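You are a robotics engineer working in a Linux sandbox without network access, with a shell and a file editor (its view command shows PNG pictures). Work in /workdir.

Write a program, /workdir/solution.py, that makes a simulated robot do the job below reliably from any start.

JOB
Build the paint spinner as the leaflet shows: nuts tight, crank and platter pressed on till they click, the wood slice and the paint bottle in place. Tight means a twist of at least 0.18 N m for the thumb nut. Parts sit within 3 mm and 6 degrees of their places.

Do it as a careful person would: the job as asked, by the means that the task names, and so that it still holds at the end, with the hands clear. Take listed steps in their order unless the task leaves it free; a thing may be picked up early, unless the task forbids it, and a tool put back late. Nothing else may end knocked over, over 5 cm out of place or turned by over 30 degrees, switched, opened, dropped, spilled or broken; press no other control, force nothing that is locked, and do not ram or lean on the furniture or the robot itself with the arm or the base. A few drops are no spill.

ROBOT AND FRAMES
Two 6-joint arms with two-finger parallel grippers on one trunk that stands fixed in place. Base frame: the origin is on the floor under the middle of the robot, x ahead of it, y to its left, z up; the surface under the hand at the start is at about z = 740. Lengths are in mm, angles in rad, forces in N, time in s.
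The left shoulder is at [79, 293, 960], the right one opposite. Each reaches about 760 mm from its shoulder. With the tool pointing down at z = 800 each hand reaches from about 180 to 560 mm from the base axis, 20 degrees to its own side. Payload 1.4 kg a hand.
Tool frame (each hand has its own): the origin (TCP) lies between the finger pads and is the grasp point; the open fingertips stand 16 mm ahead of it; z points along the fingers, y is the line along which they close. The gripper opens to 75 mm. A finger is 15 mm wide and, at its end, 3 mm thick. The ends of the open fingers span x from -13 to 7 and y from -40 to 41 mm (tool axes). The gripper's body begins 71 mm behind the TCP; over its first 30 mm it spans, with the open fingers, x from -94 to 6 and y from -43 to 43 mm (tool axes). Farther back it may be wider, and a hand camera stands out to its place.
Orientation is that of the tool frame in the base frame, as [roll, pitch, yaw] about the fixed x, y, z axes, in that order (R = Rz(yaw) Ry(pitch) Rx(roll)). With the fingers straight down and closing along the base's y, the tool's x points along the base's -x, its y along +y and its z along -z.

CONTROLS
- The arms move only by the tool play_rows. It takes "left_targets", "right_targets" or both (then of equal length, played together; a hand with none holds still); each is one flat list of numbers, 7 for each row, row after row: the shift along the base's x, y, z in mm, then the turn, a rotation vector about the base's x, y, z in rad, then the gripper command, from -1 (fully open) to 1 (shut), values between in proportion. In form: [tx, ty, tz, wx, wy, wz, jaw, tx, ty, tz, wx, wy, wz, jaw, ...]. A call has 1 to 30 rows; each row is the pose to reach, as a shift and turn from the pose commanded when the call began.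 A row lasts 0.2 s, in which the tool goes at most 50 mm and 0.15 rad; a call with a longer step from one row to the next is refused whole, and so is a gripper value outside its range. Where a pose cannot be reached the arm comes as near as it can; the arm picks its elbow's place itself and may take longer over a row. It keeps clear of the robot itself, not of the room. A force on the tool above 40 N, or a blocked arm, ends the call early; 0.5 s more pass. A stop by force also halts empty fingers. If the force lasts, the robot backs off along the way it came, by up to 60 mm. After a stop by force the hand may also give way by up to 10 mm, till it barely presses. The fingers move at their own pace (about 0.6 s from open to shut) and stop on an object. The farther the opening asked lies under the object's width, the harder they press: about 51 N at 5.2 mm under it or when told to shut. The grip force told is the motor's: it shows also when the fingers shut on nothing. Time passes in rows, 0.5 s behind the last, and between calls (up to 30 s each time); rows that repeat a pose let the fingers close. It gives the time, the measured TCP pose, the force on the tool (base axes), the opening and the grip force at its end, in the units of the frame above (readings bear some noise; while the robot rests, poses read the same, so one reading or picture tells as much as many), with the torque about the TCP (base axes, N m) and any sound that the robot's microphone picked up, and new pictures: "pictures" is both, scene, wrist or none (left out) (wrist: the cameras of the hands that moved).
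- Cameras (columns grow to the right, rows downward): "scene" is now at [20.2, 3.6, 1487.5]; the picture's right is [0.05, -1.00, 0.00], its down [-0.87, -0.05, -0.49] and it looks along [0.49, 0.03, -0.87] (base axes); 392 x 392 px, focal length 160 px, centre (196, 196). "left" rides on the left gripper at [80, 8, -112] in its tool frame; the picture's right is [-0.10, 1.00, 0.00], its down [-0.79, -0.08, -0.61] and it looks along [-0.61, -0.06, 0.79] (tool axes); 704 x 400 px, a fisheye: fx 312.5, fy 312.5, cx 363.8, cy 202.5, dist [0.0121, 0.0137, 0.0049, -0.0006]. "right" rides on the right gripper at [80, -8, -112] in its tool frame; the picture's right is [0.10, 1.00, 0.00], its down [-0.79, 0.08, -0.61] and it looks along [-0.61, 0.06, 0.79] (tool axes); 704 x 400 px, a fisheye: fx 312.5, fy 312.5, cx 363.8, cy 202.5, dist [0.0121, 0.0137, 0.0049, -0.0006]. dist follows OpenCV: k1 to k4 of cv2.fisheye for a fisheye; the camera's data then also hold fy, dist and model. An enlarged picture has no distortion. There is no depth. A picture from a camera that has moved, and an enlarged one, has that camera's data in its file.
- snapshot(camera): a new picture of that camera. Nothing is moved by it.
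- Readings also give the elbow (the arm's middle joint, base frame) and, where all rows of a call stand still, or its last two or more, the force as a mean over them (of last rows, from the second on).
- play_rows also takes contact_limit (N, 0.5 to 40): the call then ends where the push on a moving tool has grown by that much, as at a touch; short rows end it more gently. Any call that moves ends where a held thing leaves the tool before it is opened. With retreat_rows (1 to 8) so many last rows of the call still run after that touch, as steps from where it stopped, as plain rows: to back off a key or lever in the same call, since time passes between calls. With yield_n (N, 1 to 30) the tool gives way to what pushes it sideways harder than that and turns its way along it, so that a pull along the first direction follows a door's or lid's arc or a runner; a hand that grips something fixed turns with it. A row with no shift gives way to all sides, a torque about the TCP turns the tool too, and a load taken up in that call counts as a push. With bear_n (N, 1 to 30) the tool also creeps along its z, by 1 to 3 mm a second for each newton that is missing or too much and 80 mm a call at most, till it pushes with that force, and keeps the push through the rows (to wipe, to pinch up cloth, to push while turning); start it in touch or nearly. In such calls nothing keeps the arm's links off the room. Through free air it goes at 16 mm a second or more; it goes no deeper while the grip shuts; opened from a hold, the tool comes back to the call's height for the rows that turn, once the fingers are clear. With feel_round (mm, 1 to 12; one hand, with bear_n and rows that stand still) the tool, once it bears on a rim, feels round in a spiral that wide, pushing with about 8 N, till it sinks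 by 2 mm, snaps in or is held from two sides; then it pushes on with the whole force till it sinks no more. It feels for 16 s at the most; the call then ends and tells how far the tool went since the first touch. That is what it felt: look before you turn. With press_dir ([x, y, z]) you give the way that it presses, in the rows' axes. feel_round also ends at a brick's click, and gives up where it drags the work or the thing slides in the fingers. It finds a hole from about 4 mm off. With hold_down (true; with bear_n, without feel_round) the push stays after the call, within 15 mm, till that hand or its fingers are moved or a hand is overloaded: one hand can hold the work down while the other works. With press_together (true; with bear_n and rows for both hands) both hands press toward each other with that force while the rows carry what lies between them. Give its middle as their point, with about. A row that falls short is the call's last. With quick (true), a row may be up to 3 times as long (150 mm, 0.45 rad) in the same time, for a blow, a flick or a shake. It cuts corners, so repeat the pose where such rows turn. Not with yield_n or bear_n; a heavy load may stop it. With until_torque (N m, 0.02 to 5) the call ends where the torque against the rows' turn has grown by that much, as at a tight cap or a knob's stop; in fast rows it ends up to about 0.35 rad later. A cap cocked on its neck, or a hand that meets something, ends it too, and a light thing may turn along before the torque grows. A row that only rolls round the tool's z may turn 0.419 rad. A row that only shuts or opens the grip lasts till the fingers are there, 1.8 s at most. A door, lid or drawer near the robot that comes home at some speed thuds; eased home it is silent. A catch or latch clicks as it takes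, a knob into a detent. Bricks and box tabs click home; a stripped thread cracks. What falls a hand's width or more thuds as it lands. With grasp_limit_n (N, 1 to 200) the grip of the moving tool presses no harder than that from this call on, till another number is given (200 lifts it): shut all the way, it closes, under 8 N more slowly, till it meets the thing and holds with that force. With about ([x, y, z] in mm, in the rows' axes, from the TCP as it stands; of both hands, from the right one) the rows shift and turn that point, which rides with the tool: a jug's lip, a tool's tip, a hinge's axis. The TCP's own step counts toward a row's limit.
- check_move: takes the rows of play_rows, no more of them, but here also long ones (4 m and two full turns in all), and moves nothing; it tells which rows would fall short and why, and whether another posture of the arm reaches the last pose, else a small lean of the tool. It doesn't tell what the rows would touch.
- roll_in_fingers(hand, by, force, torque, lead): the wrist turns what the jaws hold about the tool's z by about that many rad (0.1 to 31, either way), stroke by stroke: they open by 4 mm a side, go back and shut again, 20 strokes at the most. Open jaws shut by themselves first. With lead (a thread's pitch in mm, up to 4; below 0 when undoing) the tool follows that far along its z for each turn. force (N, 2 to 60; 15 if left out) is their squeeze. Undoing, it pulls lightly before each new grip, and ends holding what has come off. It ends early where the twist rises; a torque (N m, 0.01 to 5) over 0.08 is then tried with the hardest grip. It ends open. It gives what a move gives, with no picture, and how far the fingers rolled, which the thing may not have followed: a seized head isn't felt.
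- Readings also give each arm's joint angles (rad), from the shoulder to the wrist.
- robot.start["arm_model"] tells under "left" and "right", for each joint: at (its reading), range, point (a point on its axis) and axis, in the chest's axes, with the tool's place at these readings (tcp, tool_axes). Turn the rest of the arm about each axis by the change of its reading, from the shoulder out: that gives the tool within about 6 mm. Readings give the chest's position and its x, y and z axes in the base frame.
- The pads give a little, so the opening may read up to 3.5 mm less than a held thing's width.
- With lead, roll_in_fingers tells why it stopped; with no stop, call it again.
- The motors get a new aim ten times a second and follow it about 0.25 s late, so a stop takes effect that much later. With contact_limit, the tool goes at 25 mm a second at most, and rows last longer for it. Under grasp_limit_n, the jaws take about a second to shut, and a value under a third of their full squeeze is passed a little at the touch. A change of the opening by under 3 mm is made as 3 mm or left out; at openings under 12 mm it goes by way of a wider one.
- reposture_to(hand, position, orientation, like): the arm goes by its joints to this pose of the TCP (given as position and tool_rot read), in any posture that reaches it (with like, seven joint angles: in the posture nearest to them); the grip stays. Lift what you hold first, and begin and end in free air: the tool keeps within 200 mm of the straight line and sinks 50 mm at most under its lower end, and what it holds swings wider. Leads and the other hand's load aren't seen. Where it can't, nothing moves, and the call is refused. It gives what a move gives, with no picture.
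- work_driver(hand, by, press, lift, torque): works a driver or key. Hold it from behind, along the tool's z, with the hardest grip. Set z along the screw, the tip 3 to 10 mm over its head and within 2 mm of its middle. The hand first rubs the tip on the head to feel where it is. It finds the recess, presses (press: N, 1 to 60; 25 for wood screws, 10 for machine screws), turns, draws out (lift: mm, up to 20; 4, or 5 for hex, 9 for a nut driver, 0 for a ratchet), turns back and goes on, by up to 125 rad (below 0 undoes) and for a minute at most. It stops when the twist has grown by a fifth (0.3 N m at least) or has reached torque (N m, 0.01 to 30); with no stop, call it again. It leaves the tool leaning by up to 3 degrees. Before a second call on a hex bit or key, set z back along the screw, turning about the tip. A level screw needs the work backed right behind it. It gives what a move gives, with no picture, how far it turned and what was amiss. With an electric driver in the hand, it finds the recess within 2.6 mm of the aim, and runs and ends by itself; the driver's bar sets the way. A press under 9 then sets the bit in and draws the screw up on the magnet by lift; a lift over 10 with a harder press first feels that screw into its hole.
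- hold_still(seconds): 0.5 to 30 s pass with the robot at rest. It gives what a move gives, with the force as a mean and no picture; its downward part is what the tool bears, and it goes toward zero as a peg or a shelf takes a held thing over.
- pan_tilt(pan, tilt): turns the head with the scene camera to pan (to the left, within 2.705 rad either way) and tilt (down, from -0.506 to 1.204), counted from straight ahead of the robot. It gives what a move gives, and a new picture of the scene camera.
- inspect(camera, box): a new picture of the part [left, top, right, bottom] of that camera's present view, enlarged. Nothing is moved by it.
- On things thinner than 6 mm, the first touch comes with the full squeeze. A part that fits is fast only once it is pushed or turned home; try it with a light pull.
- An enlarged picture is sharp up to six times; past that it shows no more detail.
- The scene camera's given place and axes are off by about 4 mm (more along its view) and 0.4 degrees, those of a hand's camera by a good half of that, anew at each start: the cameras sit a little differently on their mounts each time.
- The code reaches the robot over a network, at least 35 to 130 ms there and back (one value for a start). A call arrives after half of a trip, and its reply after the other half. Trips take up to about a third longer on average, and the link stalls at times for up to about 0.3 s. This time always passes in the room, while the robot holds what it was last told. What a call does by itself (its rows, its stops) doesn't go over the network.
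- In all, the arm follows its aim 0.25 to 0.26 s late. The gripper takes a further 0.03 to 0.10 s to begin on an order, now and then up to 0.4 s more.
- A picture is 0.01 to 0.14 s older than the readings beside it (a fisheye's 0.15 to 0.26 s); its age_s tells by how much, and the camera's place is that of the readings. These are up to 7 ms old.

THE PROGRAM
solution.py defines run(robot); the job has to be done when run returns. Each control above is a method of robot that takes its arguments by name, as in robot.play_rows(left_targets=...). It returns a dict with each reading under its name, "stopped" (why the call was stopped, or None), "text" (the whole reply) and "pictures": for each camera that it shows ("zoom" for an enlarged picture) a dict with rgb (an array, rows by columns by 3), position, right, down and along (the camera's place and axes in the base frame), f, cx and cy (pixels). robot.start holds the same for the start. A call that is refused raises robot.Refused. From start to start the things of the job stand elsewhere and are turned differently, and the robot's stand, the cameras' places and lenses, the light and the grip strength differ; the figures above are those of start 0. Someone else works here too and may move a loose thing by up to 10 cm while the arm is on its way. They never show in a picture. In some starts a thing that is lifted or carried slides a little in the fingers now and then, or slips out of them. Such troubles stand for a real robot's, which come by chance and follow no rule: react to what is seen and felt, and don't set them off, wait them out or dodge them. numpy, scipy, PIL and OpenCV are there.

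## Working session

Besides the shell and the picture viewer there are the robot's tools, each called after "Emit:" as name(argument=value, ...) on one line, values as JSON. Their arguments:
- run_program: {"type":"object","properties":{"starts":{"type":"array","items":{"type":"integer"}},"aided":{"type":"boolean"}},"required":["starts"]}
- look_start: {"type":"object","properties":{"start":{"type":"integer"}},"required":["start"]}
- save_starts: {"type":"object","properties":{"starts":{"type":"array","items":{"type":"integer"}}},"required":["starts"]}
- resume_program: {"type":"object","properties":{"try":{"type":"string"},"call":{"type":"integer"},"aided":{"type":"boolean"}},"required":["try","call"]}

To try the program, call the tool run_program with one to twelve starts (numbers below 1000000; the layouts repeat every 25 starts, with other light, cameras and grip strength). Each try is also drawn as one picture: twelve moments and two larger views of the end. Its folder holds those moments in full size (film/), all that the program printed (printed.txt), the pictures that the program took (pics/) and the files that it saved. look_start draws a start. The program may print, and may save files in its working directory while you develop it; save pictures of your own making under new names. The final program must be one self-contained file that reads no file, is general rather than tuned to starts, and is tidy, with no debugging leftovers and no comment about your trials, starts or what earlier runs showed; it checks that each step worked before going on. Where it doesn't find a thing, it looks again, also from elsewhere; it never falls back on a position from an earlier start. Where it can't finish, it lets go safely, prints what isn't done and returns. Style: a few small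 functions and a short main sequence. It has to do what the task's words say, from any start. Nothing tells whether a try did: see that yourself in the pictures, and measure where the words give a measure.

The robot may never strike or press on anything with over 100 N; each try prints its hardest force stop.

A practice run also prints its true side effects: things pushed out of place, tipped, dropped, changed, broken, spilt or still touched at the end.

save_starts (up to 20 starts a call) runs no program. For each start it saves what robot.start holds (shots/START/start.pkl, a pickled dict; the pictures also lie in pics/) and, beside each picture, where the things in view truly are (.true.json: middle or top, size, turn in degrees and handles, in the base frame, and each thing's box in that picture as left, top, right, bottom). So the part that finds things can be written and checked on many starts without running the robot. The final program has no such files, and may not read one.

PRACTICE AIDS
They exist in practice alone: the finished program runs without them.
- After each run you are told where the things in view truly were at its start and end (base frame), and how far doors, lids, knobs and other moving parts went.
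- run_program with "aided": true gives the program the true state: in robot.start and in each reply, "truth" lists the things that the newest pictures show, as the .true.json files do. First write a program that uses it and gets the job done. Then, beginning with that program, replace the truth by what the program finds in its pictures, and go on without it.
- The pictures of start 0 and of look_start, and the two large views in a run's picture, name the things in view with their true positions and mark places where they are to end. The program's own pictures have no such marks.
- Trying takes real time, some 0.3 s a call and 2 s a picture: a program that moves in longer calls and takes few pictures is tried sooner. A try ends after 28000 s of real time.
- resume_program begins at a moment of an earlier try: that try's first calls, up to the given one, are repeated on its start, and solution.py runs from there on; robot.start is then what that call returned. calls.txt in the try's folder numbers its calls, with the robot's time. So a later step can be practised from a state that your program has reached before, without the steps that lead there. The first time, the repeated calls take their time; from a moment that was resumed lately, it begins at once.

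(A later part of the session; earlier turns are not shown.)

```bash
cd /workdir/dev; cat src/f_survey.py src/g_plan.py
```

```text
# ---------------------------------------------------------------- finding the parts on the table

def colour_gap(logs):
    """Brightness and two colour differences, weighted by how steady each is."""
    return np.stack([logs[..., 1] / 1.5, logs[..., 0] - logs[..., 1], logs[..., 1] - logs[..., 2]], axis=-1)


def disc(radius):
    return cv2.getStructuringElement(cv2.MORPH_ELLIPSE, (2 * radius + 1,) * 2)


class Survey:
    """What one map of the table shows."""

    COARSE = 3

    def __init__(self, table):
        self.table, self.directions = table, edge_directions(table.view, 1.0)
        self.logs = np.log(blur(table.rgb, 0.8) + 10)
        self.wood = np.median(self.logs[300:600, 400:1100], axis=(0, 1)) + 0 * self.logs
        for _ in range(2):
            small = blur(self.logs[::8, ::8].copy(), 10, self.wooden()[::8, ::8])
            self.wood = cv2.resize(small, self.logs.shape[1::-1])
        self.top = self.table_top()
        self.unclaimed = self.top.copy()

    def wooden(self):
        light, red, yellow = np.moveaxis(colour_gap(self.logs - self.wood), -1, 0)
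        return (light > -0.27) & (light < 0.2) & (np.abs(red) < 0.15) & (yellow > -0.1) & (yellow < 0.6) & self.table.seen

    def table_top(self):
        wood = cv2.morphologyEx(self.wooden().astype(np.uint8), cv2.MORPH_CLOSE, disc(4))
        _, labels, stats, _ = cv2.connectedComponentsWithStats(cv2.morphologyEx(wood, cv2.MORPH_OPEN, disc(12)))
        wood = labels == 1 + stats[1:, cv2.CC_STAT_AREA].argmax()
        rows, columns = (np.flatnonzero(count > 0.4 * count.max()) for count in (wood.sum(axis=1), wood.sum(axis=0)))
        top = np.zeros_like(wood)
        top[rows[0]:, columns[0]:columns[-1]] = True
        return top & self.table.seen

    def likeness(self, tint):
        expected = np.minimum(self.wood + tint, np.log(255))
        gap = (colour_gap(self.logs - expected) ** 2).sum(axis=2)
        return np.exp(-gap / (0.05 ** 2 + 0.2 * (colour_gap(np.array(tint)) ** 2).sum())).astype(np.float32)

    def candidates(self, kind, count):
        """Poses at which the map has a patch of the kind's colour and size."""
        layer, step = kind.shape.layers[0], self.COARSE
        like = cv2.blur(self.likeness(kind.tint) * self.unclaimed, (step, step))[::step, ::step]
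        half = int(kind.shape.radius / step) + 4
        turns = np.arange(0, 2 * np.pi, 5 * DEG) if kind.symmetry == 1 else [0.0]
        scores = []
        for turn in turns:
            inside = np.zeros((2 * half + 1,) * 2, np.float32)
            outline = (layer.loops[0] @ rot(-UP * turn)[:2, :2])[:, ::-1] / step + half
            cv2.fillPoly(inside, [np.int32(outline * 8)], 1, shift=3)
            around = cv2.dilate(inside, disc(3)) - inside
            scores.append(cv2.filter2D(like, -1, inside / inside.sum() - 0.7 * around / around.sum()))
        best, which = np.max(scores, axis=0), np.argmax(scores, axis=0)
        for _ in range(count):
            row, column = np.unravel_index(best.argmax(), best.shape)
            if best[row, column] > 0.08:
                ray = self.table.grid[row * step, column * step] - self.table.eye
                x, y, _ = self.table.eye + ray * (1 + 0.7 * layer.high / ray[2])
                yield upright(x, y, TABLE_Z, turns[which[row, column]]), best[row, column]
            cv2.circle(best, (int(column), int(row)), half - 2, 0, -1)

    def find(self, kind, count, shape):
        """Up to count things of a kind, the clearest first."""
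        if kind.symmetry == 1:
            turns = [flip + turn for flip in (0, np.pi) for turn in np.arange(-4, 5) * 2.5 / shape.radius]
        else:
            turns = turns_of(kind)
        found = []
        for frame, colour in self.candidates(kind, count and count + (3 if shape.radius > 20 else 15)):
            score, frame = search(self.table.view, shape, frame, 9, turns, directions=self.directions)
            frame, share = refine([self.table.view], shape, frame, ON_TABLE)
            if min(score, share) > 0.35:
                found.append((score + share + 0.5 * colour, frame))
        things = []
        for _, frame in sorted(found, key=lambda entry: -entry[0]):
            if len(things) < count and all(apart(frame, thing.frame) > shape.radius for thing in things):
                things.append(Thing(kind, frame, shape))
                self.unclaimed &= self.table.view.without(things, 2).free > 0
        return things

    def leaflet(self):
        """The leaflet at the back of the table as a wall, unless it stands beyond the map."""
        light, _, yellow = np.moveaxis(colour_gap(self.logs - self.wood), -1, 0)
        paper = (light > 0.05) & (yellow < -0.17) & self.unclaimed & (cv2.erode(np.uint8(self.top), disc(15)) > 0)
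        paper = cv2.morphologyEx(np.uint8(paper), cv2.MORPH_CLOSE, disc(5))
        count, labels, stats, _ = cv2.connectedComponentsWithStats(cv2.morphologyEx(paper, cv2.MORPH_OPEN, disc(2)))
        wide = [k for k in range(1, count) if stats[k, cv2.CC_STAT_WIDTH] > 140]
        if not wide:
            return []
        points = np.argwhere(np.isin(labels, wide)) + self.table.ORIGIN
        outline = cv2.convexHull(np.int32(np.vstack([points, points + (60, 0)])))[:, 0].astype(float)
        middle = outline.mean(axis=0)
        return [Thing(None, upright(*middle, TABLE_Z), Shape(Layer(0, 300, outline - middle)))]


def turns_of(kind):
    """Turns to try for a thing whose yaw matters only through its teeth."""
    return np.arange(-3, 3) / 6 * 2 * np.pi / kind.symmetry if kind.symmetry > 1 else [0.0]


# ---------------------------------------------------------------- planning who grips what, and how

TILTS = np.array([-12, 0, 10, 20, 30, 39, 47]) * DEG
FINGER_ROOM = 7.0
RELAY_COST = 4.0


@dataclass
class Carry:
    """One arm takes a thing, with the tool at grip in the thing's frame, from one pose to another."""
    cost: float
    arm: Arm
    grip: np.ndarray
    start: np.ndarray
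    end: np.ndarray
    to_seat: bool = False


def grips_of(kind):
    """Poses of the tool in the thing's frame, and their tilts."""
    grips = []
    for turn, tilt in itertools.product(kind.grip_turns, TILTS):
        rotation = tool_rotation(turn, tilt)
        lowest = [*kind.grip_at, kind.tip_height - 7.5 * min(tilt, 0)] - rot(UP * turn)[:, 0] * (6 - 7.7 * tilt)
        grips.append(pose(lowest - rotation @ [FINGER[0, 1], 0, FINGER[0, 0]], rotation))
    return np.array(grips), np.tile(TILTS, len(kind.grip_turns))


def reach_costs(arms, tools, rise):
    """For each arm, the cost of working at these tool poses and up to rise above them."""
    low = tools.reshape(-1, 4, 4)
    costs = []
    for arm in arms:
        joints, stretch = arm.joints(low)
        fine = arm.reaches(low, 1) & arm.reaches(pose(UP * rise) @ low, 1) & arm.clears_trunk(low)
        fine &= (np.abs(joints[5]) < 1.9) & (np.abs(joints[4]) < 1.0) & (joints[3] > -1.3)
        costs.append(np.where(fine, 0.25 * joints[5] ** 2 + (np.maximum(stretch - 480, 0) / 25) ** 2, np.inf))
    return np.reshape(costs, (2, *tools.shape[:-2]))


def clearances(tools, width, things):
    """How near the hand comes to any of the things at each tool pose; the fingertips may skim a surface."""
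    points = hand_points(width) @ tools[:, :3, :3].transpose(0, 2, 1) + tools[:, None, :3, 3]
    points[..., 2] = np.maximum(points[..., 2], points[..., 2].min(axis=1, keepdims=True) + 6)
    gaps = np.full(points.shape[:2], 15.0)
    for thing in things:
        if np.linalg.norm(tools[0, :2, 3] - thing.frame[:2, 3]) < thing.shape.radius + 280:
            local = apply(inv(thing.frame), points)
            near = (np.hypot(local[..., 0], local[..., 1]) < thing.shape.radius + 15) & (local[..., 2] < thing.shape.height + 15)
            gaps[near] = np.min([gaps[near]] + [layer.gap(local[near]) for layer in thing.shape.layers], axis=0)
    return gaps.min(axis=1)


class Holds:
    """The cost of each arm's each grip on a thing at one pose, and the turn of the thing that goes with it.
    The hand has to reach up to rise above it; a tilt of lean costs 1."""

    def __init__(self, arms, kind, frame, obstacles, rise=30, lean=0.7):
        self.arms, (self.grips, tilts), frames = arms, grips_of(kind), kind.alike(frame)
        tools = frames @ self.grips[:, None]
        costs = reach_costs(arms, tools, rise) + (tilts[:, None] / lean) ** 2
        usable = costs.min(axis=0) < 50
        gaps = np.zeros(usable.shape)
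        if usable.any():
            gaps[usable] = clearances(tools[usable], kind.width + 2 * FINGER_ROOM, obstacles)
        costs += np.where(gaps > 2, 6 / np.maximum(gaps, 2), np.inf)
        self.costs, self.frames = costs.min(axis=2), frames[costs.argmin(axis=2)]

    def carry_to(self, other):
        costs = self.costs + other.costs
        side, grip = best = np.unravel_index(costs.argmin(), costs.shape)
        return Carry(costs[best], self.arms[side], self.grips[grip], self.frames[best], other.frames[best])


def room_at(table, top, obstacles, shape, frames):
    """How far a shape at each of these poses stays from the obstacles and the table's edge."""
    free = np.uint8(top)
    for thing in obstacles:
        cv2.fillConvexPoly(free, cv2.convexHull(np.int32(table.cell(apply(thing.frame, thing.shape.hull))[:, ::-1])), 0)
    cells = table.cell(shape.footprint() @ frames[:, :3, :3].transpose(0, 2, 1) + frames[:, None, :3, 3])
    return cv2.distanceTransform(free, cv2.DIST_L2, 5)[cells[..., 0], cells[..., 1]].min(axis=1)


def table_poses(xs, ys, yaws):
    turns = np.array([upright(0, 0, 0, yaw) for yaw in yaws])
    return (np.array([upright(x, y, TABLE_Z) for x in xs for y in ys])[:, None] @ turns).reshape(-1, 4, 4)


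def plan_relay(bench, thing, here, seated, keep_out=()):
    """Carry a thing to a free spot from where it goes on to its seat most easily."""
    kind, others = thing.kind, bench.others(thing)
    yaws = yaw_of(thing.frame) + np.arange(24 if kind.symmetry == 1 else 1) * 15 * DEG
    spots = table_poses(np.arange(200, 640, 20), np.arange(-540, 541, 30), yaws)
    room = room_at(bench.table, bench.top, others + list(keep_out), thing.shape, spots)
    spots, room = spots[room > 14], room[room > 14]
    extra = 25 / room + np.linalg.norm(spots[:, :2, 3] - thing.frame[:2, 3], axis=1) / 500
    grips, tilts = grips_of(kind)
    rough = reach_costs(bench.arms, kind.alike(spots)[:, None, ::3] @ grips[:, None], 30).min(axis=3) + (tilts / 0.7) ** 2
    first, second = ((rough + holds.costs[:, None]).min(axis=(0, 2)) for holds in (here, seated))
    carries = []
    for k in np.argsort(first + np.minimum(second, 3 * RELAY_COST) + extra)[:12]:
        there = Holds(bench.arms, kind, spots[k], others + list(keep_out))
        carries.append(here.carry_to(there))
        carries[-1].cost += min(there.carry_to(seated).cost, 3 * RELAY_COST) + extra[k] + RELAY_COST
    return min(carries, key=lambda carry: carry.cost, default=Carry(np.inf, *[None] * 4))


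def plan_carry(bench, thing, seat):
    """Straight to the seat where that is easy, else by way of the table."""
    here = Holds(bench.arms, thing.kind, thing.frame, bench.things)
    seated = Holds(bench.arms, thing.kind, bench.base.frame @ seat.frame(), bench.others(thing), seat.entry + 15, 0.25)
    direct = here.carry_to(seated)
    direct.to_seat = True
    if direct.cost < seated.costs.min() + RELAY_COST + 3:
        return direct
    return min(direct, plan_relay(bench, thing, here, seated), key=lambda carry: carry.cost)


def sweep(start, end):
    """Poses on the way between two poses on the table."""
    turn = wrap(yaw_of(end) - yaw_of(start))
    return [upright(*(start[:3, 3] + part * (end[:3, 3] - start[:3, 3])), yaw_of(start) + part * turn)
            for part in np.linspace(0, 1, 6)]


def board_gaps(frames, thing):
    points = apply(thing.frame, thing.shape.footprint())
    return np.array([BASE.shape.layers[0].gap(apply(inv(frame), points)).min() for frame in frames])


def in_the_way(bench, site):
    """The things that the base would come too near on its way to a site."""
    frames, found = sweep(bench.base.frame, site), []
    for thing in bench.others(bench.base):
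        if min(apart(frame, thing.frame) for frame in frames) < BASE.shape.radius + thing.shape.radius + 20:
            gaps = board_gaps(frames, thing)
            if gaps[1:].min() < min(19, gaps[0] - 1):
                found.append(thing)
    return found


def strain(arms, sites):
    """How hard the pins of a base at these poses are to reach."""
    total = 0
    for x in STUDS + AXLES:
        pins = (sites @ [x, ROW_Y, 0, 1])[:, :2]
        reach = np.min([np.linalg.norm(pins - (SHOULDER[arm.side] + arm.slip)[:2], axis=1) for arm in arms], axis=0)
        total += (np.maximum(reach - 450, 0) / 8 if x in STUDS else np.maximum(reach - 480, 0) / 35) ** 2
    return total


def plan_site(bench):
    """Where the base is best built on: where it stands, or near by once some things are out of the way."""
    base = bench.base.frame
    sites = table_poses(base[0, 3] + np.arange(-240, 1, 10), base[1, 3] + np.arange(-160, 161, 20),
                        yaw_of(base) + np.arange(-9, 10) * 10 * DEG)
    sites = sites[(room_at(bench.table, bench.top, [], BASE.shape, sites) > 10) & (strain(bench.arms, sites) < 6)]
    corners = BASE.shape.layers[0].hull[::6]
    best = strain(bench.arms, base[None])[0], base
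    costs = [RELAY_COST + np.linalg.norm(apply(site, corners) - apply(base, corners), axis=1).max() / 80 for site in sites]
    for cost, k in sorted(zip(costs + strain(bench.arms, sites), range(len(sites))))[:400]:
        if cost < best[0]:
            cost += sum(RELAY_COST / 2 if thing.kind else np.inf for thing in in_the_way(bench, sites[k]))
            best = min(best, (cost, sites[k]), key=lambda entry: entry[0])
    return best[1]
```

```bash
cd /workdir/dev; cat src/h_bench.py src/i_hand.py
```

```text
# ---------------------------------------------------------------- the robot at its table

FOUND = 0.4                                   # share of a thing's edges that a picture has to show
NEAR_TABLE = (2.0, 2.0, 0.1, 1e-3, 1e-3, 0.05)
IN_HAND = (2.0, 0.3, 2.0, 0.02, 0.1, 0.02)    # between its pads a thing can slide and swing


class Bench:
    """The robot, the table and where the things on it are believed to be."""

    def __init__(self, robot):
        self.robot, self.state = robot, robot.start
        self.arms = [Arm(self, side) for side in SHOULDER]
        self.base = Thing(BASE, np.eye(4), BASE.shape)
        self.things, self.mounted, self.parked, self.scene_error = [], [], set(), np.zeros(6)

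    def call(self, control, **arguments):
        reply = getattr(self.robot, control)(**arguments)
        if "left_position" in reply:
            self.state = reply
        return reply

    def others(self, thing):
        return [other for other in self.things if other is not thing]

    def count_in(self, thing, seat):
        """From now on the thing is a part of the base."""
        self.mounted.append(seat)
        self.things = self.others(thing)
        self.base.shape = assembly(self.mounted)

    def travel(self, arm, target):
        """Up, across and down, clear of all that stands near the way."""
        here, needed = arm.tool(), 0.0
        way = np.linspace(here[:2, 3], target[:2, 3], 12)
        for thing in self.others(arm.held):
            if thing.kind and np.linalg.norm(way - thing.frame[:2, 3], axis=1).min() < thing.shape.radius + 140:
                needed = max(needed, thing.shape.height)
        points = np.vstack([hand_points(75)] + ([apply(arm.grasp, arm.held.shape.hull)] if arm.held else []))
        ends = [shifted(end, UP * max(0, TABLE_Z + needed + 22 - apply(end, points)[:, 2].min())) for end in (here, target)]
        arm.move(*ends, target)

    def park(self, arm):
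        if arm not in self.parked:
            sign = np.sign(SHOULDER[arm.side][1])
            self.travel(arm, pose((200, 540 * sign, 960), tool_rotation(0.9 * sign, 0)))
            self.parked.add(arm)

    def make_way_for(self, arm):
        self.park(self.arms[arm is self.arms[0]])
        self.parked.discard(arm)

    def scene_pictures(self):
        """Enlarged pictures that cover the table."""
        for arm in self.arms:
            self.park(arm)
        whole = View(self.call("pan_tilt", pan=0.0, tilt=1.0)["pictures"]["scene"])
        (_, far), (_, near), (left, _), (right, _) = whole.project(
            [(870, 0, TABLE_Z), (190, 0, TABLE_Z), (400, 660, TABLE_Z), (400, -660, TABLE_Z)])
        return [View(self.call("inspect", camera="scene", box=[u, v, u + 76, v + 76])["pictures"]["zoom"])
                for v in np.arange(far, near - 10, 68) for u in np.linspace(max(0, left), min(392, right) - 76, 5)]

    def map_table(self, views, kinds):
        self.table = TableMap([view.nudged(self.scene_error) for view in views])
        survey = Survey(self.table)
        bases = survey.find(BASE, 1, self.base.shape)
        if not bases:
            raise Failure("the base is not to be seen")
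        self.base, self.top = bases[0], survey.top
        self.things = bases + [thing for kind in kinds for thing in survey.find(
            kind, kind.count - sum(seat.kind is kind for seat in self.mounted), kind.shape)]
        self.things += survey.leaflet()
        self.table.learn_grain(cv2.erode(np.uint8(survey.unclaimed & survey.wooden()), disc(3)) > 0)

    def calibrate(self, views):
        """Measure the scene camera's tilt and height, and then each arm's error, by the hands' first pictures."""
        def located():
            starts = [(arm, arm.first_view.without(self.things, 4)) for arm in self.arms]
            return {arm: view for arm, view in starts if self.table.locate(view, 30) is not None}

        self.map_table(views, ())
        starts = list(located().values())
        self.scene_error = np.r_[0, 0, 0, self.table.tilt_error(starts) if starts else (0, 0), 0]
        self.map_table(views, ())
        frame, _ = refine([self.table.view], BASE.shape, self.base.frame, (4, 4, 6, 1e-6, 1e-6, 0.02), windows=(1.5, 1, 1, 1))
        self.scene_error[2] = TABLE_Z - frame[2, 3]
        self.map_table(views, KINDS[1:])
        for arm, view in located().items():
            arm.learn(view.frame, arm.first_reading)
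            note("start error", arm.side, arm.slip, arm.twist[3:] / DEG)  # dbg
        note("scene error", len(starts), self.scene_error[2], self.scene_error[3:5] / DEG)  # dbg

    def survey(self):
        """Find all things anew."""
        self.map_table(self.scene_pictures(), KINDS[1:])
        note("survey", len(self.things), self.base.frame[:2, 3], yaw_of(self.base.frame) / DEG)  # dbg

    def look(self, arm, *subjects):
        """The hand camera's picture, placed by the table's grain, and an enlarged one round these points."""
        self.call("hold_still", seconds=0.5)
        wide = arm.picture()
        if arm.held:
            arm.held.frame = arm.tool() @ arm.grasp
        bare = wide.without(self.things, 4)
        if any(self.table.locate(bare, reach) is not None for reach in (12, 30)):
            arm.learn(bare.frame, arm.reading())
            wide.frame = bare.frame
            note("  fix", wide.call, self.table.quality, arm.slip, arm.twist[3:] / DEG)  # dbg
        else: note("  NO FIX", wide.call)  # dbg
        if arm.held:
            arm.held.frame = arm.tool() @ arm.grasp
            subjects += (apply(arm.held.frame, arm.held.shape.hull),)
        limit = np.array(wide.rgb.shape[1::-1]) - 1
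        pixels = np.clip(wide.project(np.vstack(subjects)), 0, limit)
        low, high = pixels.min(axis=0), pixels.max(axis=0)
        size = np.clip((high - low).max() + 36, 120, limit[1])
        corner = np.clip((low + high - size) / 2, 0, limit - size)
        return wide, arm.picture([*corner, *(corner + size)])

    def find_again(self, arm, thing, views, reach):
        """Bring the pose of a thing on the table up to date."""
        others = [other for other in self.others(thing) if apart(other.frame, thing.frame) < 180]
        turns = np.arange(-2, 3) * 2.0 / thing.shape.radius if thing.kind.symmetry == 1 else turns_of(thing.kind)
        _, frame = search(views[0], thing.shape, thing.frame, reach, turns, others)
        frame, share = refine(views, thing.shape, frame, NEAR_TABLE, others)
        if thing.kind is not BASE:
            frame, share = refine(views[1:], thing.shape, frame, NEAR_TABLE, others, (0.8, 0.6))
        note("  see", thing.kind.name, frame[:3, 3] - thing.frame[:3, 3], wrap(yaw_of(frame) - yaw_of(thing.frame)) / DEG, share)  # dbg
        shot(views, thing.shape, frame, others, share)  # dbg
        if share < FOUND:
            raise Failure(f"the {thing.kind.name} is not where it was")
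        thing.frame = frame

    def check_grasp(self, arm, views):
        """Bring the pose of the held thing in the hand up to date."""
        view = copy.copy(views[1])
        view.frame = arm.mount
        grasp, share = refine([view], arm.held.shape, arm.grasp, IN_HAND, windows=(0.8, 0.6, 0.6))
        slid = refine([view], arm.held.shape, arm.grasp, IN_HAND, windows=(3, 2, 1.2, 0.8, 0.6))
        if slid[1] > share + 0.05:
            grasp, share = slid
        note("  grasp", grasp[:3, 3] - arm.grasp[:3, 3], rotvec(grasp[:3, :3] @ arm.grasp[:3, :3].T) / DEG, share, arm.told("width"))  # dbg
        shot(views, arm.held.shape, arm.tool() @ grasp, (), share)  # dbg
        if share < FOUND:
            raise Failure(f"the {arm.held.kind.name} is not in the hand as it was")
        arm.grasp, arm.held.frame = grasp, arm.tool() @ grasp


# ---------------------------------------------------------------- handling

STROKE = 2.5


def outline(thing):
    return apply(thing.frame, thing.shape.hull)


def raised(frame, height):
    return shifted(frame, UP * height)


def pick(bench, arm, thing, carry):
    kind, thing.frame = thing.kind, carry.start
    arm.opening = min(75, kind.width + 2 * FINGER_ROOM)
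    clear = max(30, thing.shape.height - kind.tip_height + 20)
    bench.travel(arm, raised(thing.frame @ carry.grip, clear))
    bench.find_again(arm, thing, bench.look(arm, outline(thing)), 14)
    arm.settle(raised(thing.frame @ carry.grip, clear - 8), 3, 6)
    arm.move(raised(thing.frame @ carry.grip, 10), step=8)
    bench.find_again(arm, thing, bench.look(arm, outline(thing)), 4)
    arm.settle(raised(thing.frame @ carry.grip, -1), 2.2, 2)
    arm.set_jaw(0, grasp_limit_n=20 if kind is BOTTLE else 200)
    note(" width", arm.told("width"), arm.told("gripper_force"), arm.told("contact_force"))  # dbg
    if not kind.width - 4 < arm.told("width") < kind.width + 3 or arm.told("width") < 0.7:
        raise Failure(f"the fingers missed the {kind.name}")
    bench.find_again(arm, thing, bench.look(arm, outline(thing)), 6)
    arm.held, arm.grasp = thing, inv(arm.tool()) @ thing.frame
    note(" picked", (arm.grasp @ carry.grip)[:3, 3], rotvec((arm.grasp @ carry.grip)[:3, :3]) / DEG)  # dbg


def let_go(arm, rise):
    """Open the fingers and draw them up, clear of the thing."""
    thing, arm.held = arm.held, None
    thing.frame = arm.tool() @ arm.grasp
    arm.start_from_here()
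    arm.set_jaw(min(75, thing.kind.width + 2 * FINGER_ROOM))
    arm.move(raised(arm.tool(), rise), step=10)


def put_down(bench, arm, frame):
    thing, unloaded = arm.held, arm.sag
    if thing.kind is BASE:
        arm.settle(raised(arm.tool(), 16), 6, 4)
        arm.move(raised(frame, 16) @ inv(arm.grasp), step=15)
        bench.look(arm)
    else:
        bench.travel(arm, raised(frame, 25) @ inv(arm.grasp))
        bench.check_grasp(arm, bench.look(arm))
    arm.settle(raised(frame, 14) @ inv(arm.grasp), 3, 5)
    arm.sag = unloaded
    arm.move(raised(frame, -6) @ inv(arm.grasp), step=3)
    let_go(arm, max(30, thing.shape.height - thing.kind.tip_height + 15))
    thing.frame = upright(*thing.frame[:2, 3], TABLE_Z, yaw_of(thing.frame))
    bench.find_again(arm, thing, bench.look(arm, outline(thing)), 10)


def meshing_yaw(bench, arm, seat, views):
    """The nearest turn of the held gear at which its teeth fall between those of the gear before it."""
    before = bench.mounted[-1]
    frame, _ = locate_on_seat(bench, before, views, [arm.held])
    before.yaw = yaw_of(frame)
    teeth = seat.kind.symmetry
    return seat.yaw + wrap((np.pi - before.kind.symmetry * before.yaw) / teeth - seat.yaw, 2 * np.pi / teeth)


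def locate_on_seat(bench, seat, views, others=(), heights=(0,)):
    """The pose, on the base, of a part that should be on its seat, and the share of its edges seen there."""
    shape, others, found = seat.kind.shape, [Thing(BASE, bench.base.frame, BASE.shape), *others], []
    for height in heights:
        _, frame = search(views[1], shape, raised(bench.base.frame @ seat.frame(), height), 0, turns_of(seat.kind), others)
        found.append(refine(views[1:], shape, frame, (0.2, 0.2, 3, 0.02, 0.02, 0.05), others))
    frame, share = max(found, key=lambda entry: entry[1])
    shot(views, shape, frame, others, share)  # dbg
    return inv(bench.base.frame) @ frame, share


def height_on_seat(bench, arm, seat):
    """Look at a part on its pin; returns how far it stands over its final place."""
    views = bench.look(arm, apply(bench.base.frame @ seat.frame(), seat.kind.shape.hull))
    bench.find_again(arm, bench.base, views, 10)
    frame, share = locate_on_seat(bench, seat, views, heights=np.arange(0, 8, 2.5) - seat.rise)
    note(" SEATED", frame[:3, 3] - (seat.x, seat.y, seat.z), lean_of(frame) / DEG, wrap(yaw_of(frame) - seat.yaw) / DEG, share)  # dbg
    if share < FOUND:
        raise Failure(f"the {seat.kind.name} is not on its seat")
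    seat.yaw = yaw_of(frame)
    return frame[2, 3] - seat.z


def hover(bench, arm, seat):
    """Bring the held part right over its seat, just clear of the pin. Returns the seat's pose."""
    height = seat.entry + 22
    bench.travel(arm, raised(bench.base.frame @ seat.frame(), height) @ inv(arm.grasp))
    for reach in (14, 3, 3, 3):
        views = bench.look(arm, apply(bench.base.frame @ seat.frame(), [[0, 0, 0]]))
        bench.check_grasp(arm, views)
        bench.find_again(arm, bench.base, views, reach)
        if seat.kind in GEARS[1:]:
            seat.yaw = meshing_yaw(bench, arm, seat, views)
        target = bench.base.frame @ seat.frame()
        miss = inv(target) @ arm.held.frame
        note(" hover", miss[:3, 3] - UP * seat.entry, rotvec(miss[:3, :3]) / DEG)  # dbg
        if reach == 3 and np.linalg.norm(miss[:2, 3]) < 1.5 and lean_of(miss) < 1.2 * DEG:
            break
        arm.settle(raised(target, seat.entry + 7) @ inv(arm.grasp), 1.2, 4)
    return target


def sink(arm, target, slack=1.5):
    """Lower the held part onto a pose under light pressure, circling where it catches. Returns what height is left."""
    def height():
        return (arm.tool() @ arm.grasp)[2, 3] - target[2, 3]

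    def at(depth, x=0.0, y=0.0):
        return shifted(target, (x, y, depth)) @ inv(arm.grasp)

    while height() > slack:
        before = height()
        arm.move(at(max(before - 13, -8)), step=3)
        note("  sink", height(), (arm.tool() @ arm.grasp)[:2, 3] - target[:2, 3], arm.told("contact_force"))  # dbg
        if height() > max(slack, before - 2):
            turns = np.arange(1, 25) * np.pi / 4
            arm.move(*(at(before - 10, *(0.8 + 0.13 * turn) * np.array([np.cos(turn), np.sin(turn)])) for turn in turns),
                     at(before - 10), pause=False)
            note("  circled", height(), (arm.tool() @ arm.grasp)[:2, 3] - target[:2, 3], arm.told("contact_force"))  # dbg
            if height() > before - 2:
                break
    return height()


def mount(bench, arm, seat):
    thing = arm.held
    for _ in range(5):
        if sink(arm, hover(bench, arm, seat)) < 2.5:
            break
        arm.start_from_here()
        arm.move(raised(arm.tool(), 15), step=5)
    else:
        raise Failure(f"the {seat.kind.name} does not go onto its seat")
    let_go(arm, max(25, thing.shape.height - thing.kind.tip_height + 8))
    bench.count_in(thing, seat)
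    height_on_seat(bench, arm, seat)


def work_place(bench, kind, frame, lean):
    """The arm that works best at a pose on the base, and its tool's pose from there."""
    holds = Holds(bench.arms, kind, bench.base.frame @ frame, bench.others(bench.base) + [Thing(
        None, bench.base.frame, assembly([seat for seat in bench.mounted if seat.kind is not kind]))], 25, lean)
    carry = holds.carry_to(holds)
    if not np.isfinite(carry.cost):
        raise Failure(f"no arm reaches the {kind.name}")
    bench.make_way_for(carry.arm)
    note("WORK", kind.name, carry.arm.side, np.arccos(-carry.grip[2, 2]) / DEG, carry.cost)  # dbg
    return carry.arm, inv(bench.base.frame @ frame) @ carry.start @ carry.grip


def tighten(bench, seat):
    """Screw a nut down, stroke by stroke, till it is tight."""
    def at(turn, height=0.0):
        return bench.base.frame @ upright(seat.x, seat.y, seat.z + seat.rise + height, turn) @ grip

    arm, grip = work_place(bench, NUT, upright(seat.x, seat.y, seat.z + seat.rise), 0.01)
    arm.opening, tight = NUT.width + 2 * FINGER_ROOM, False
    bench.travel(arm, at(STROKE / 2, 20))
    for _ in range(24):
        seat.rise = height_on_seat(bench, arm, seat)
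        bench.base.shape = assembly(bench.mounted)
        if tight and seat.rise < 1.5:
            break
        arm.settle(at(STROKE / 2), 1.5, 2)
        arm.set_jaw(0, grasp_limit_n=200)
        note("  stroke", arm.told("width"), (inv(at(STROKE / 2)) @ arm.tool())[:3, 3], arm.told("contact_force"), np.array(arm.told("moment")) * 10)  # dbg
        tight = False
        try:
            arm.move(at(-STROKE / 2, -3), step=3 if seat.rise < 1.5 else 10, pause=False, until_torque=0.3)
        except Stopped:
            tight = True
        note("  stroked", tight, arm.told("width"), rotvec((inv(at(0)) @ arm.tool())[:3, :3]) / DEG, (inv(at(0)) @ arm.tool())[:3, 3], arm.told("contact_force"), np.array(arm.told("moment")) * 10)  # dbg
        if tight and seat.rise < 2:  # dbg
            start = arm.tool()  # dbg
            for k in range(0, 7):  # dbg
                if k: arm.move(start @ upright(0, 0, 0, 0.03 * k))  # dbg
                note("  turn", 0.03 * k / DEG, rotvec((inv(start) @ arm.tool())[:3, :3]) / DEG, np.array(arm.told("moment")) * 10, arm.told("contact_force"))  # dbg
                height_on_seat(bench, arm, seat)  # dbg
                if abs(arm.told("moment")[2]) > 0.7: break  # dbg
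        arm.start_from_here()
        arm.set_jaw(NUT.width + 2 * FINGER_ROOM)
        arm.move(at(STROKE / 2, 3), step=10)
    else:
        raise Failure("the thumb nut does not come tight")
    arm.move(at(STROKE / 2, 25), step=10)


def press_home(bench, seat):
    """Push on the middle of a part with the shut fingers, harder and harder, till it snaps on."""
    def at(shift):
        return shifted(bench.base.frame @ top @ tip, shift)

    top = upright(seat.x, seat.y, seat.z + seat.rise + (19 if seat.kind is CRANK else 16.5))
    arm, tip = work_place(bench, PUSH_POINT, top, 0.25)
    arm.opening = 0
    bench.travel(arm, at(28 * UP))
    height_on_seat(bench, arm, seat)
    arm.settle(at(6 * UP), 1.5, 3)
    push = -10 * UP
    while push[2] > -110 and "snap" not in bench.state["text"]:
        arm.move(at(push), step=3)
        force = np.array(arm.told("contact_force"))
        note("  press", push, (arm.tool() - at(0))[:3, 3], rotvec((inv(at(0)) @ arm.tool())[:3, :3]) / DEG, force, arm.told("moment"))  # dbg
        push += [*(0.9 * force[:2]), -np.clip(36 - force[2], 2, 9)]
    snapped = "snap" in bench.state["text"]
    arm.move(at(0), at(28 * UP), step=10)
    seat.rise = height_on_seat(bench, arm, seat)
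    bench.base.shape = assembly(bench.mounted)
    if not snapped:
        raise Failure(f"the {seat.kind.name} has not clicked")


def carry_out(bench, thing, carry, seat=None):
    if not np.isfinite(carry.cost):
        raise Failure(f"no arm can take the {thing.kind.name} there")
    note("CARRY", thing.kind.name, carry.arm.side, np.arccos(-carry.grip[2, 2]) / DEG, carry.to_seat, carry.start[:2, 3], carry.end[:2, 3], carry.cost)  # dbg
    arm = carry.arm
    bench.make_way_for(arm)
    pick(bench, arm, thing, carry)
    if carry.to_seat:
        seat.yaw = yaw_of(inv(bench.base.frame) @ carry.end)
        mount(bench, arm, seat)
    else:
        put_down(bench, arm, carry.end)


def place_base(bench, steps):
    site = plan_site(bench)
    if site is bench.base.frame:
        return
    keep_out = [Thing(None, frame, BASE.shape) for frame in sweep(bench.base.frame, site)]
    for thing in in_the_way(bench, site):
        seat = next(seat for seat in steps if seat.kind is thing.kind)
        here = Holds(bench.arms, thing.kind, thing.frame, bench.things)
        seated = Holds(bench.arms, thing.kind, site @ seat.frame(), [], seat.entry + 15, 0.25)
        carry_out(bench, thing, plan_relay(bench, thing, here, seated, keep_out))
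    here = Holds(bench.arms, BASE, bench.base.frame, bench.things)
    carry_out(bench, bench.base, here.carry_to(Holds(bench.arms, BASE, site, bench.others(bench.base))))
    bench.survey()


def fit_part(bench, seat):
    for _ in range(4):
        plans = [(plan_carry(bench, thing, seat), thing) for thing in bench.things if thing.kind is seat.kind]
        if not plans:
            raise Failure(f"no {seat.kind.name} is to be seen")
        carry, thing = min(plans, key=lambda plan: plan[0].cost)
        carry_out(bench, thing, carry, seat)
        if carry.to_seat:
            return
    raise Failure(f"the {seat.kind.name} does not come within reach of its seat")


def run(robot):
    if RESUME: bench, steps = resumed(robot)  # dbg
    else:  # dbg
        bench, steps = Bench(robot), leaflet_steps()
        bench.calibrate(bench.scene_pictures())
        place_base(bench, steps)
    if RESUME and bench.mounted and bench.mounted[-1].rise > 3: (tighten if bench.mounted[-1].kind is NUT else press_home)(bench, bench.mounted[-1])  # dbg
    for seat in steps[len(bench.mounted):]:
        checkpoint(bench, steps)  # dbg
        fit_part(bench, seat)
        if seat.rise:
            checkpoint(bench, steps)  # dbg
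            (tighten if seat.kind is NUT else press_home)(bench, seat)
```

```bash
cd /workdir; ls; ls runs | tail -20; ls runs/017_start20; cat dev/ed.py dev/shots.py dev/t_plan.py; ls start0/pics
```

```text
dev
pics
runs
shots
solution.py
start0
005_start4
006_start29
006_start4
007_start4
008_start4
009_start16
009_start3
010_start5
011_start5
012_start1
012_start5
013_start1
013_start5
014_start5
015_start1
015_start13
015_start20
015_start5
016_start20
017_start20
calls.txt
ckpt.pkl
film
film.png
log.pkl
notes.txt
pics
printed.txt
shots.pkl
solution.py
import glob
def rep(old,new,count=1):
    hits=[f for f in sorted(glob.glob('/workdir/dev/src/*.py')) if old in open(f).read()]
    assert len(hits)==1,(old[:60],hits)
    s=open(hits[0]).read(); assert count==0 or s.count(old)==count,(old[:60],s.count(old))
    open(hits[0],'w').write(s.replace(old,new))
def redef(start,end,new):
    hits=[f for f in sorted(glob.glob('/workdir/dev/src/*.py')) if start in open(f).read()]
    assert len(hits)==1,(start,hits)
    s=open(hits[0]).read(); a=s.index(start); b=s.index(end,a+1) if end else len(s)
    open(hits[0],'w').write(s[:a]+new+s[b:])
exec(open('dev/lib.py').read())
# shots.py run first_call last_call [w|z] : overlays of fits
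run=sys.argv[1]; F=Fake(run); S=pickle.load(open(run+'/shots.pkl','rb')); ims={}
calls=[(int(a.split('-')[0]),int(a.split('-')[-1])) for a in sys.argv[2].split(',')]; mode=sys.argv[3] if len(sys.argv)>3 else 'z'
for out,frame,share in S:
    for k,(call,fr,px) in enumerate(out):
        if any(a<=call<=b for a,b in calls) and 'wz'[k] in mode:
            if call not in ims: ims[call]=[F.pic(call)['rgb'].copy(),[]]
            im,l=ims[call]; col=[(255,0,255),(0,255,255),(255,255,0),(0,255,0)][len(l)%4]; l.append('%.2f'%share)
            if 'n' not in mode:
                for u in px[::(1 if k else 2)]: cv2.circle(im,tuple(np.int32(u*8)),(10 if k else 5),col,-1,cv2.LINE_AA,3)
n=len(ims); cols=min(n,int(sys.argv[4]) if len(sys.argv)>4 else 4)
mont([v[0] for v in ims.values()],'/tmp/o.png',cols,min(704,1400//cols),[f'{c} {" ".join(v[1])}' for c,v in ims.items()])
exec(open('dev/lib.py').read())
import json,os
SLIP=float(os.environ.get('SLIP',0))
NAMES={'spinner base':'base','thick washer':'washer','spacer sleeve':'sleeve','gear cover':'cover','bare wood slice':'wood slice','paint dropper bottle':'paint bottle'}
class FB:
    def others(s,t): return [x for x in s.things if x is not t]
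def load(n):
    T=[]
    for f in glob.glob(f'shots/{n}/pics/*.true.json'):
        for t in json.load(open(f))['things']:
            if not any(t['centre']==u['centre'] for u in T): T.append(t)
    B=FB(); B.things=[]
    for t in T:
        k=[k for k in KINDS if k.name==NAMES.get(t['name'],t['name'])][0]
        B.things.append(Thing(k,upright(*t['centre'][:2],TABLE_Z,t['yaw']*DEG)@pose((-11*(k is CRANK),0,0)),k.shape))
    B.arms=[]
    for sd in SHOULDER:
        a=Arm.__new__(Arm); a.side=sd; a.slip=np.array([SLIP,0,0.]); a.twist=np.r_[0,0,0,SLIP/240,0,0]; B.arms.append(a)
    B.base=[t for t in B.things if t.kind is BASE][0]
    st=pickle.load(open(f'shots/{n}/start.pkl','rb')); B.table=TableMap([View(st['pictures']['scene'])])
    S=Survey(B.table); w=S.wooden()[:,300:1200].mean(axis=1); edge=np.flatnonzero(w>0.3)[0]
    edge=min(edge,min(apply(t.frame,t.shape.hull)[:,0].min() for t in B.things)-110)
    B.top=np.zeros(B.table.SHAPE,bool); B.top[int(edge):650,200:1320]=True; B.edge=edge+100
    return B
def show(B,im,col):
    for t in B.things:
        for l in t.shape.layers: cv2.polylines(im,[np.int32(B.table.cell(apply(t.frame,l.hull[:len(l.hull)//2]))[:,::-1])],True,col,2)
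def tilt(c): return round(np.arccos(-c.grip[2,2])/DEG)
if __name__=='__main__':
  ims=[]
  for n in map(int,sys.argv[1:]):
    t0=time.time(); B=load(n); out=[f'{n} edge {B.edge:.0f}:']; im=np.dstack([B.top*60]*3).astype(np.uint8); show(B,im,(255,255,255))
    steps=leaflet_steps(); site=plan_site(B)
    if site is not B.base.frame:
        ko=[Thing(None,f,BASE.shape) for f in sweep(B.base.frame,site)]
        for t in in_the_way(B,site):
            seat=[s for s in steps if s.kind is t.kind][0]
            c=plan_relay(B,t,Holds(B.arms,t.kind,t.frame,B.things),Holds(B.arms,t.kind,site@seat.frame(),[],seat.entry+15,.25),ko)
            out.append(f'aside {t.kind.name.split()[-1]} {c.arm and c.arm.side[0]}{c.arm and tilt(c)}({c.cost:.0f})')
            if c.arm: t.frame=c.end
        c=Holds(B.arms,BASE,B.base.frame,B.things).carry_to(Holds(B.arms,BASE,site,B.others(B.base)))
        out.append(f'base {site[:2,3]-B.base.frame[:2,3]} {wrap(yaw_of(site)-yaw_of(B.base.frame))/DEG:.0f} {c.arm.side[0]}{tilt(c)}({c.cost:.0f})'); B.base.frame=site
        show(B,im,(0,255,0))
    for s in steps:
        w=''
        for k in range(3):
            c=[(plan_carry(B,t,s),t) for t in B.things if t.kind is s.kind]
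            if not c: w='?'; break
            c,t=min(c,key=lambda e:e[0].cost)
            w+=f'{c.arm and c.arm.side[0]}{c.arm and tilt(c)}'+(f'({c.cost:.0f})' if c.cost>12 else '')
            if c.to_seat or not np.isfinite(c.cost): B.things.remove(t); break
            t.frame=c.end; w+='>'; cv2.polylines(im,[cv2.convexHull(np.int32(B.table.cell(apply(t.frame,t.shape.hull))[:,::-1]))],True,(255,0,0),2)
        B.base.shape=Shape(*B.base.shape.layers,*(l.moved(s.frame()) for l in s.kind.shape.layers))
        out.append(s.kind.name.split()[-1][:3]+':'+w)
    print(*out,f'[{time.time()-t0:.0f}s]',flush=True); ims.append(im[::-1,::-1][150:,150:-150])
  mont(ims,f'/tmp/o{sys.argv[1]}.png',3,600,sys.argv[1:])
000_left.json
000_left.png
000_right.json
000_right.png
000_scene.json
000_scene.png
```

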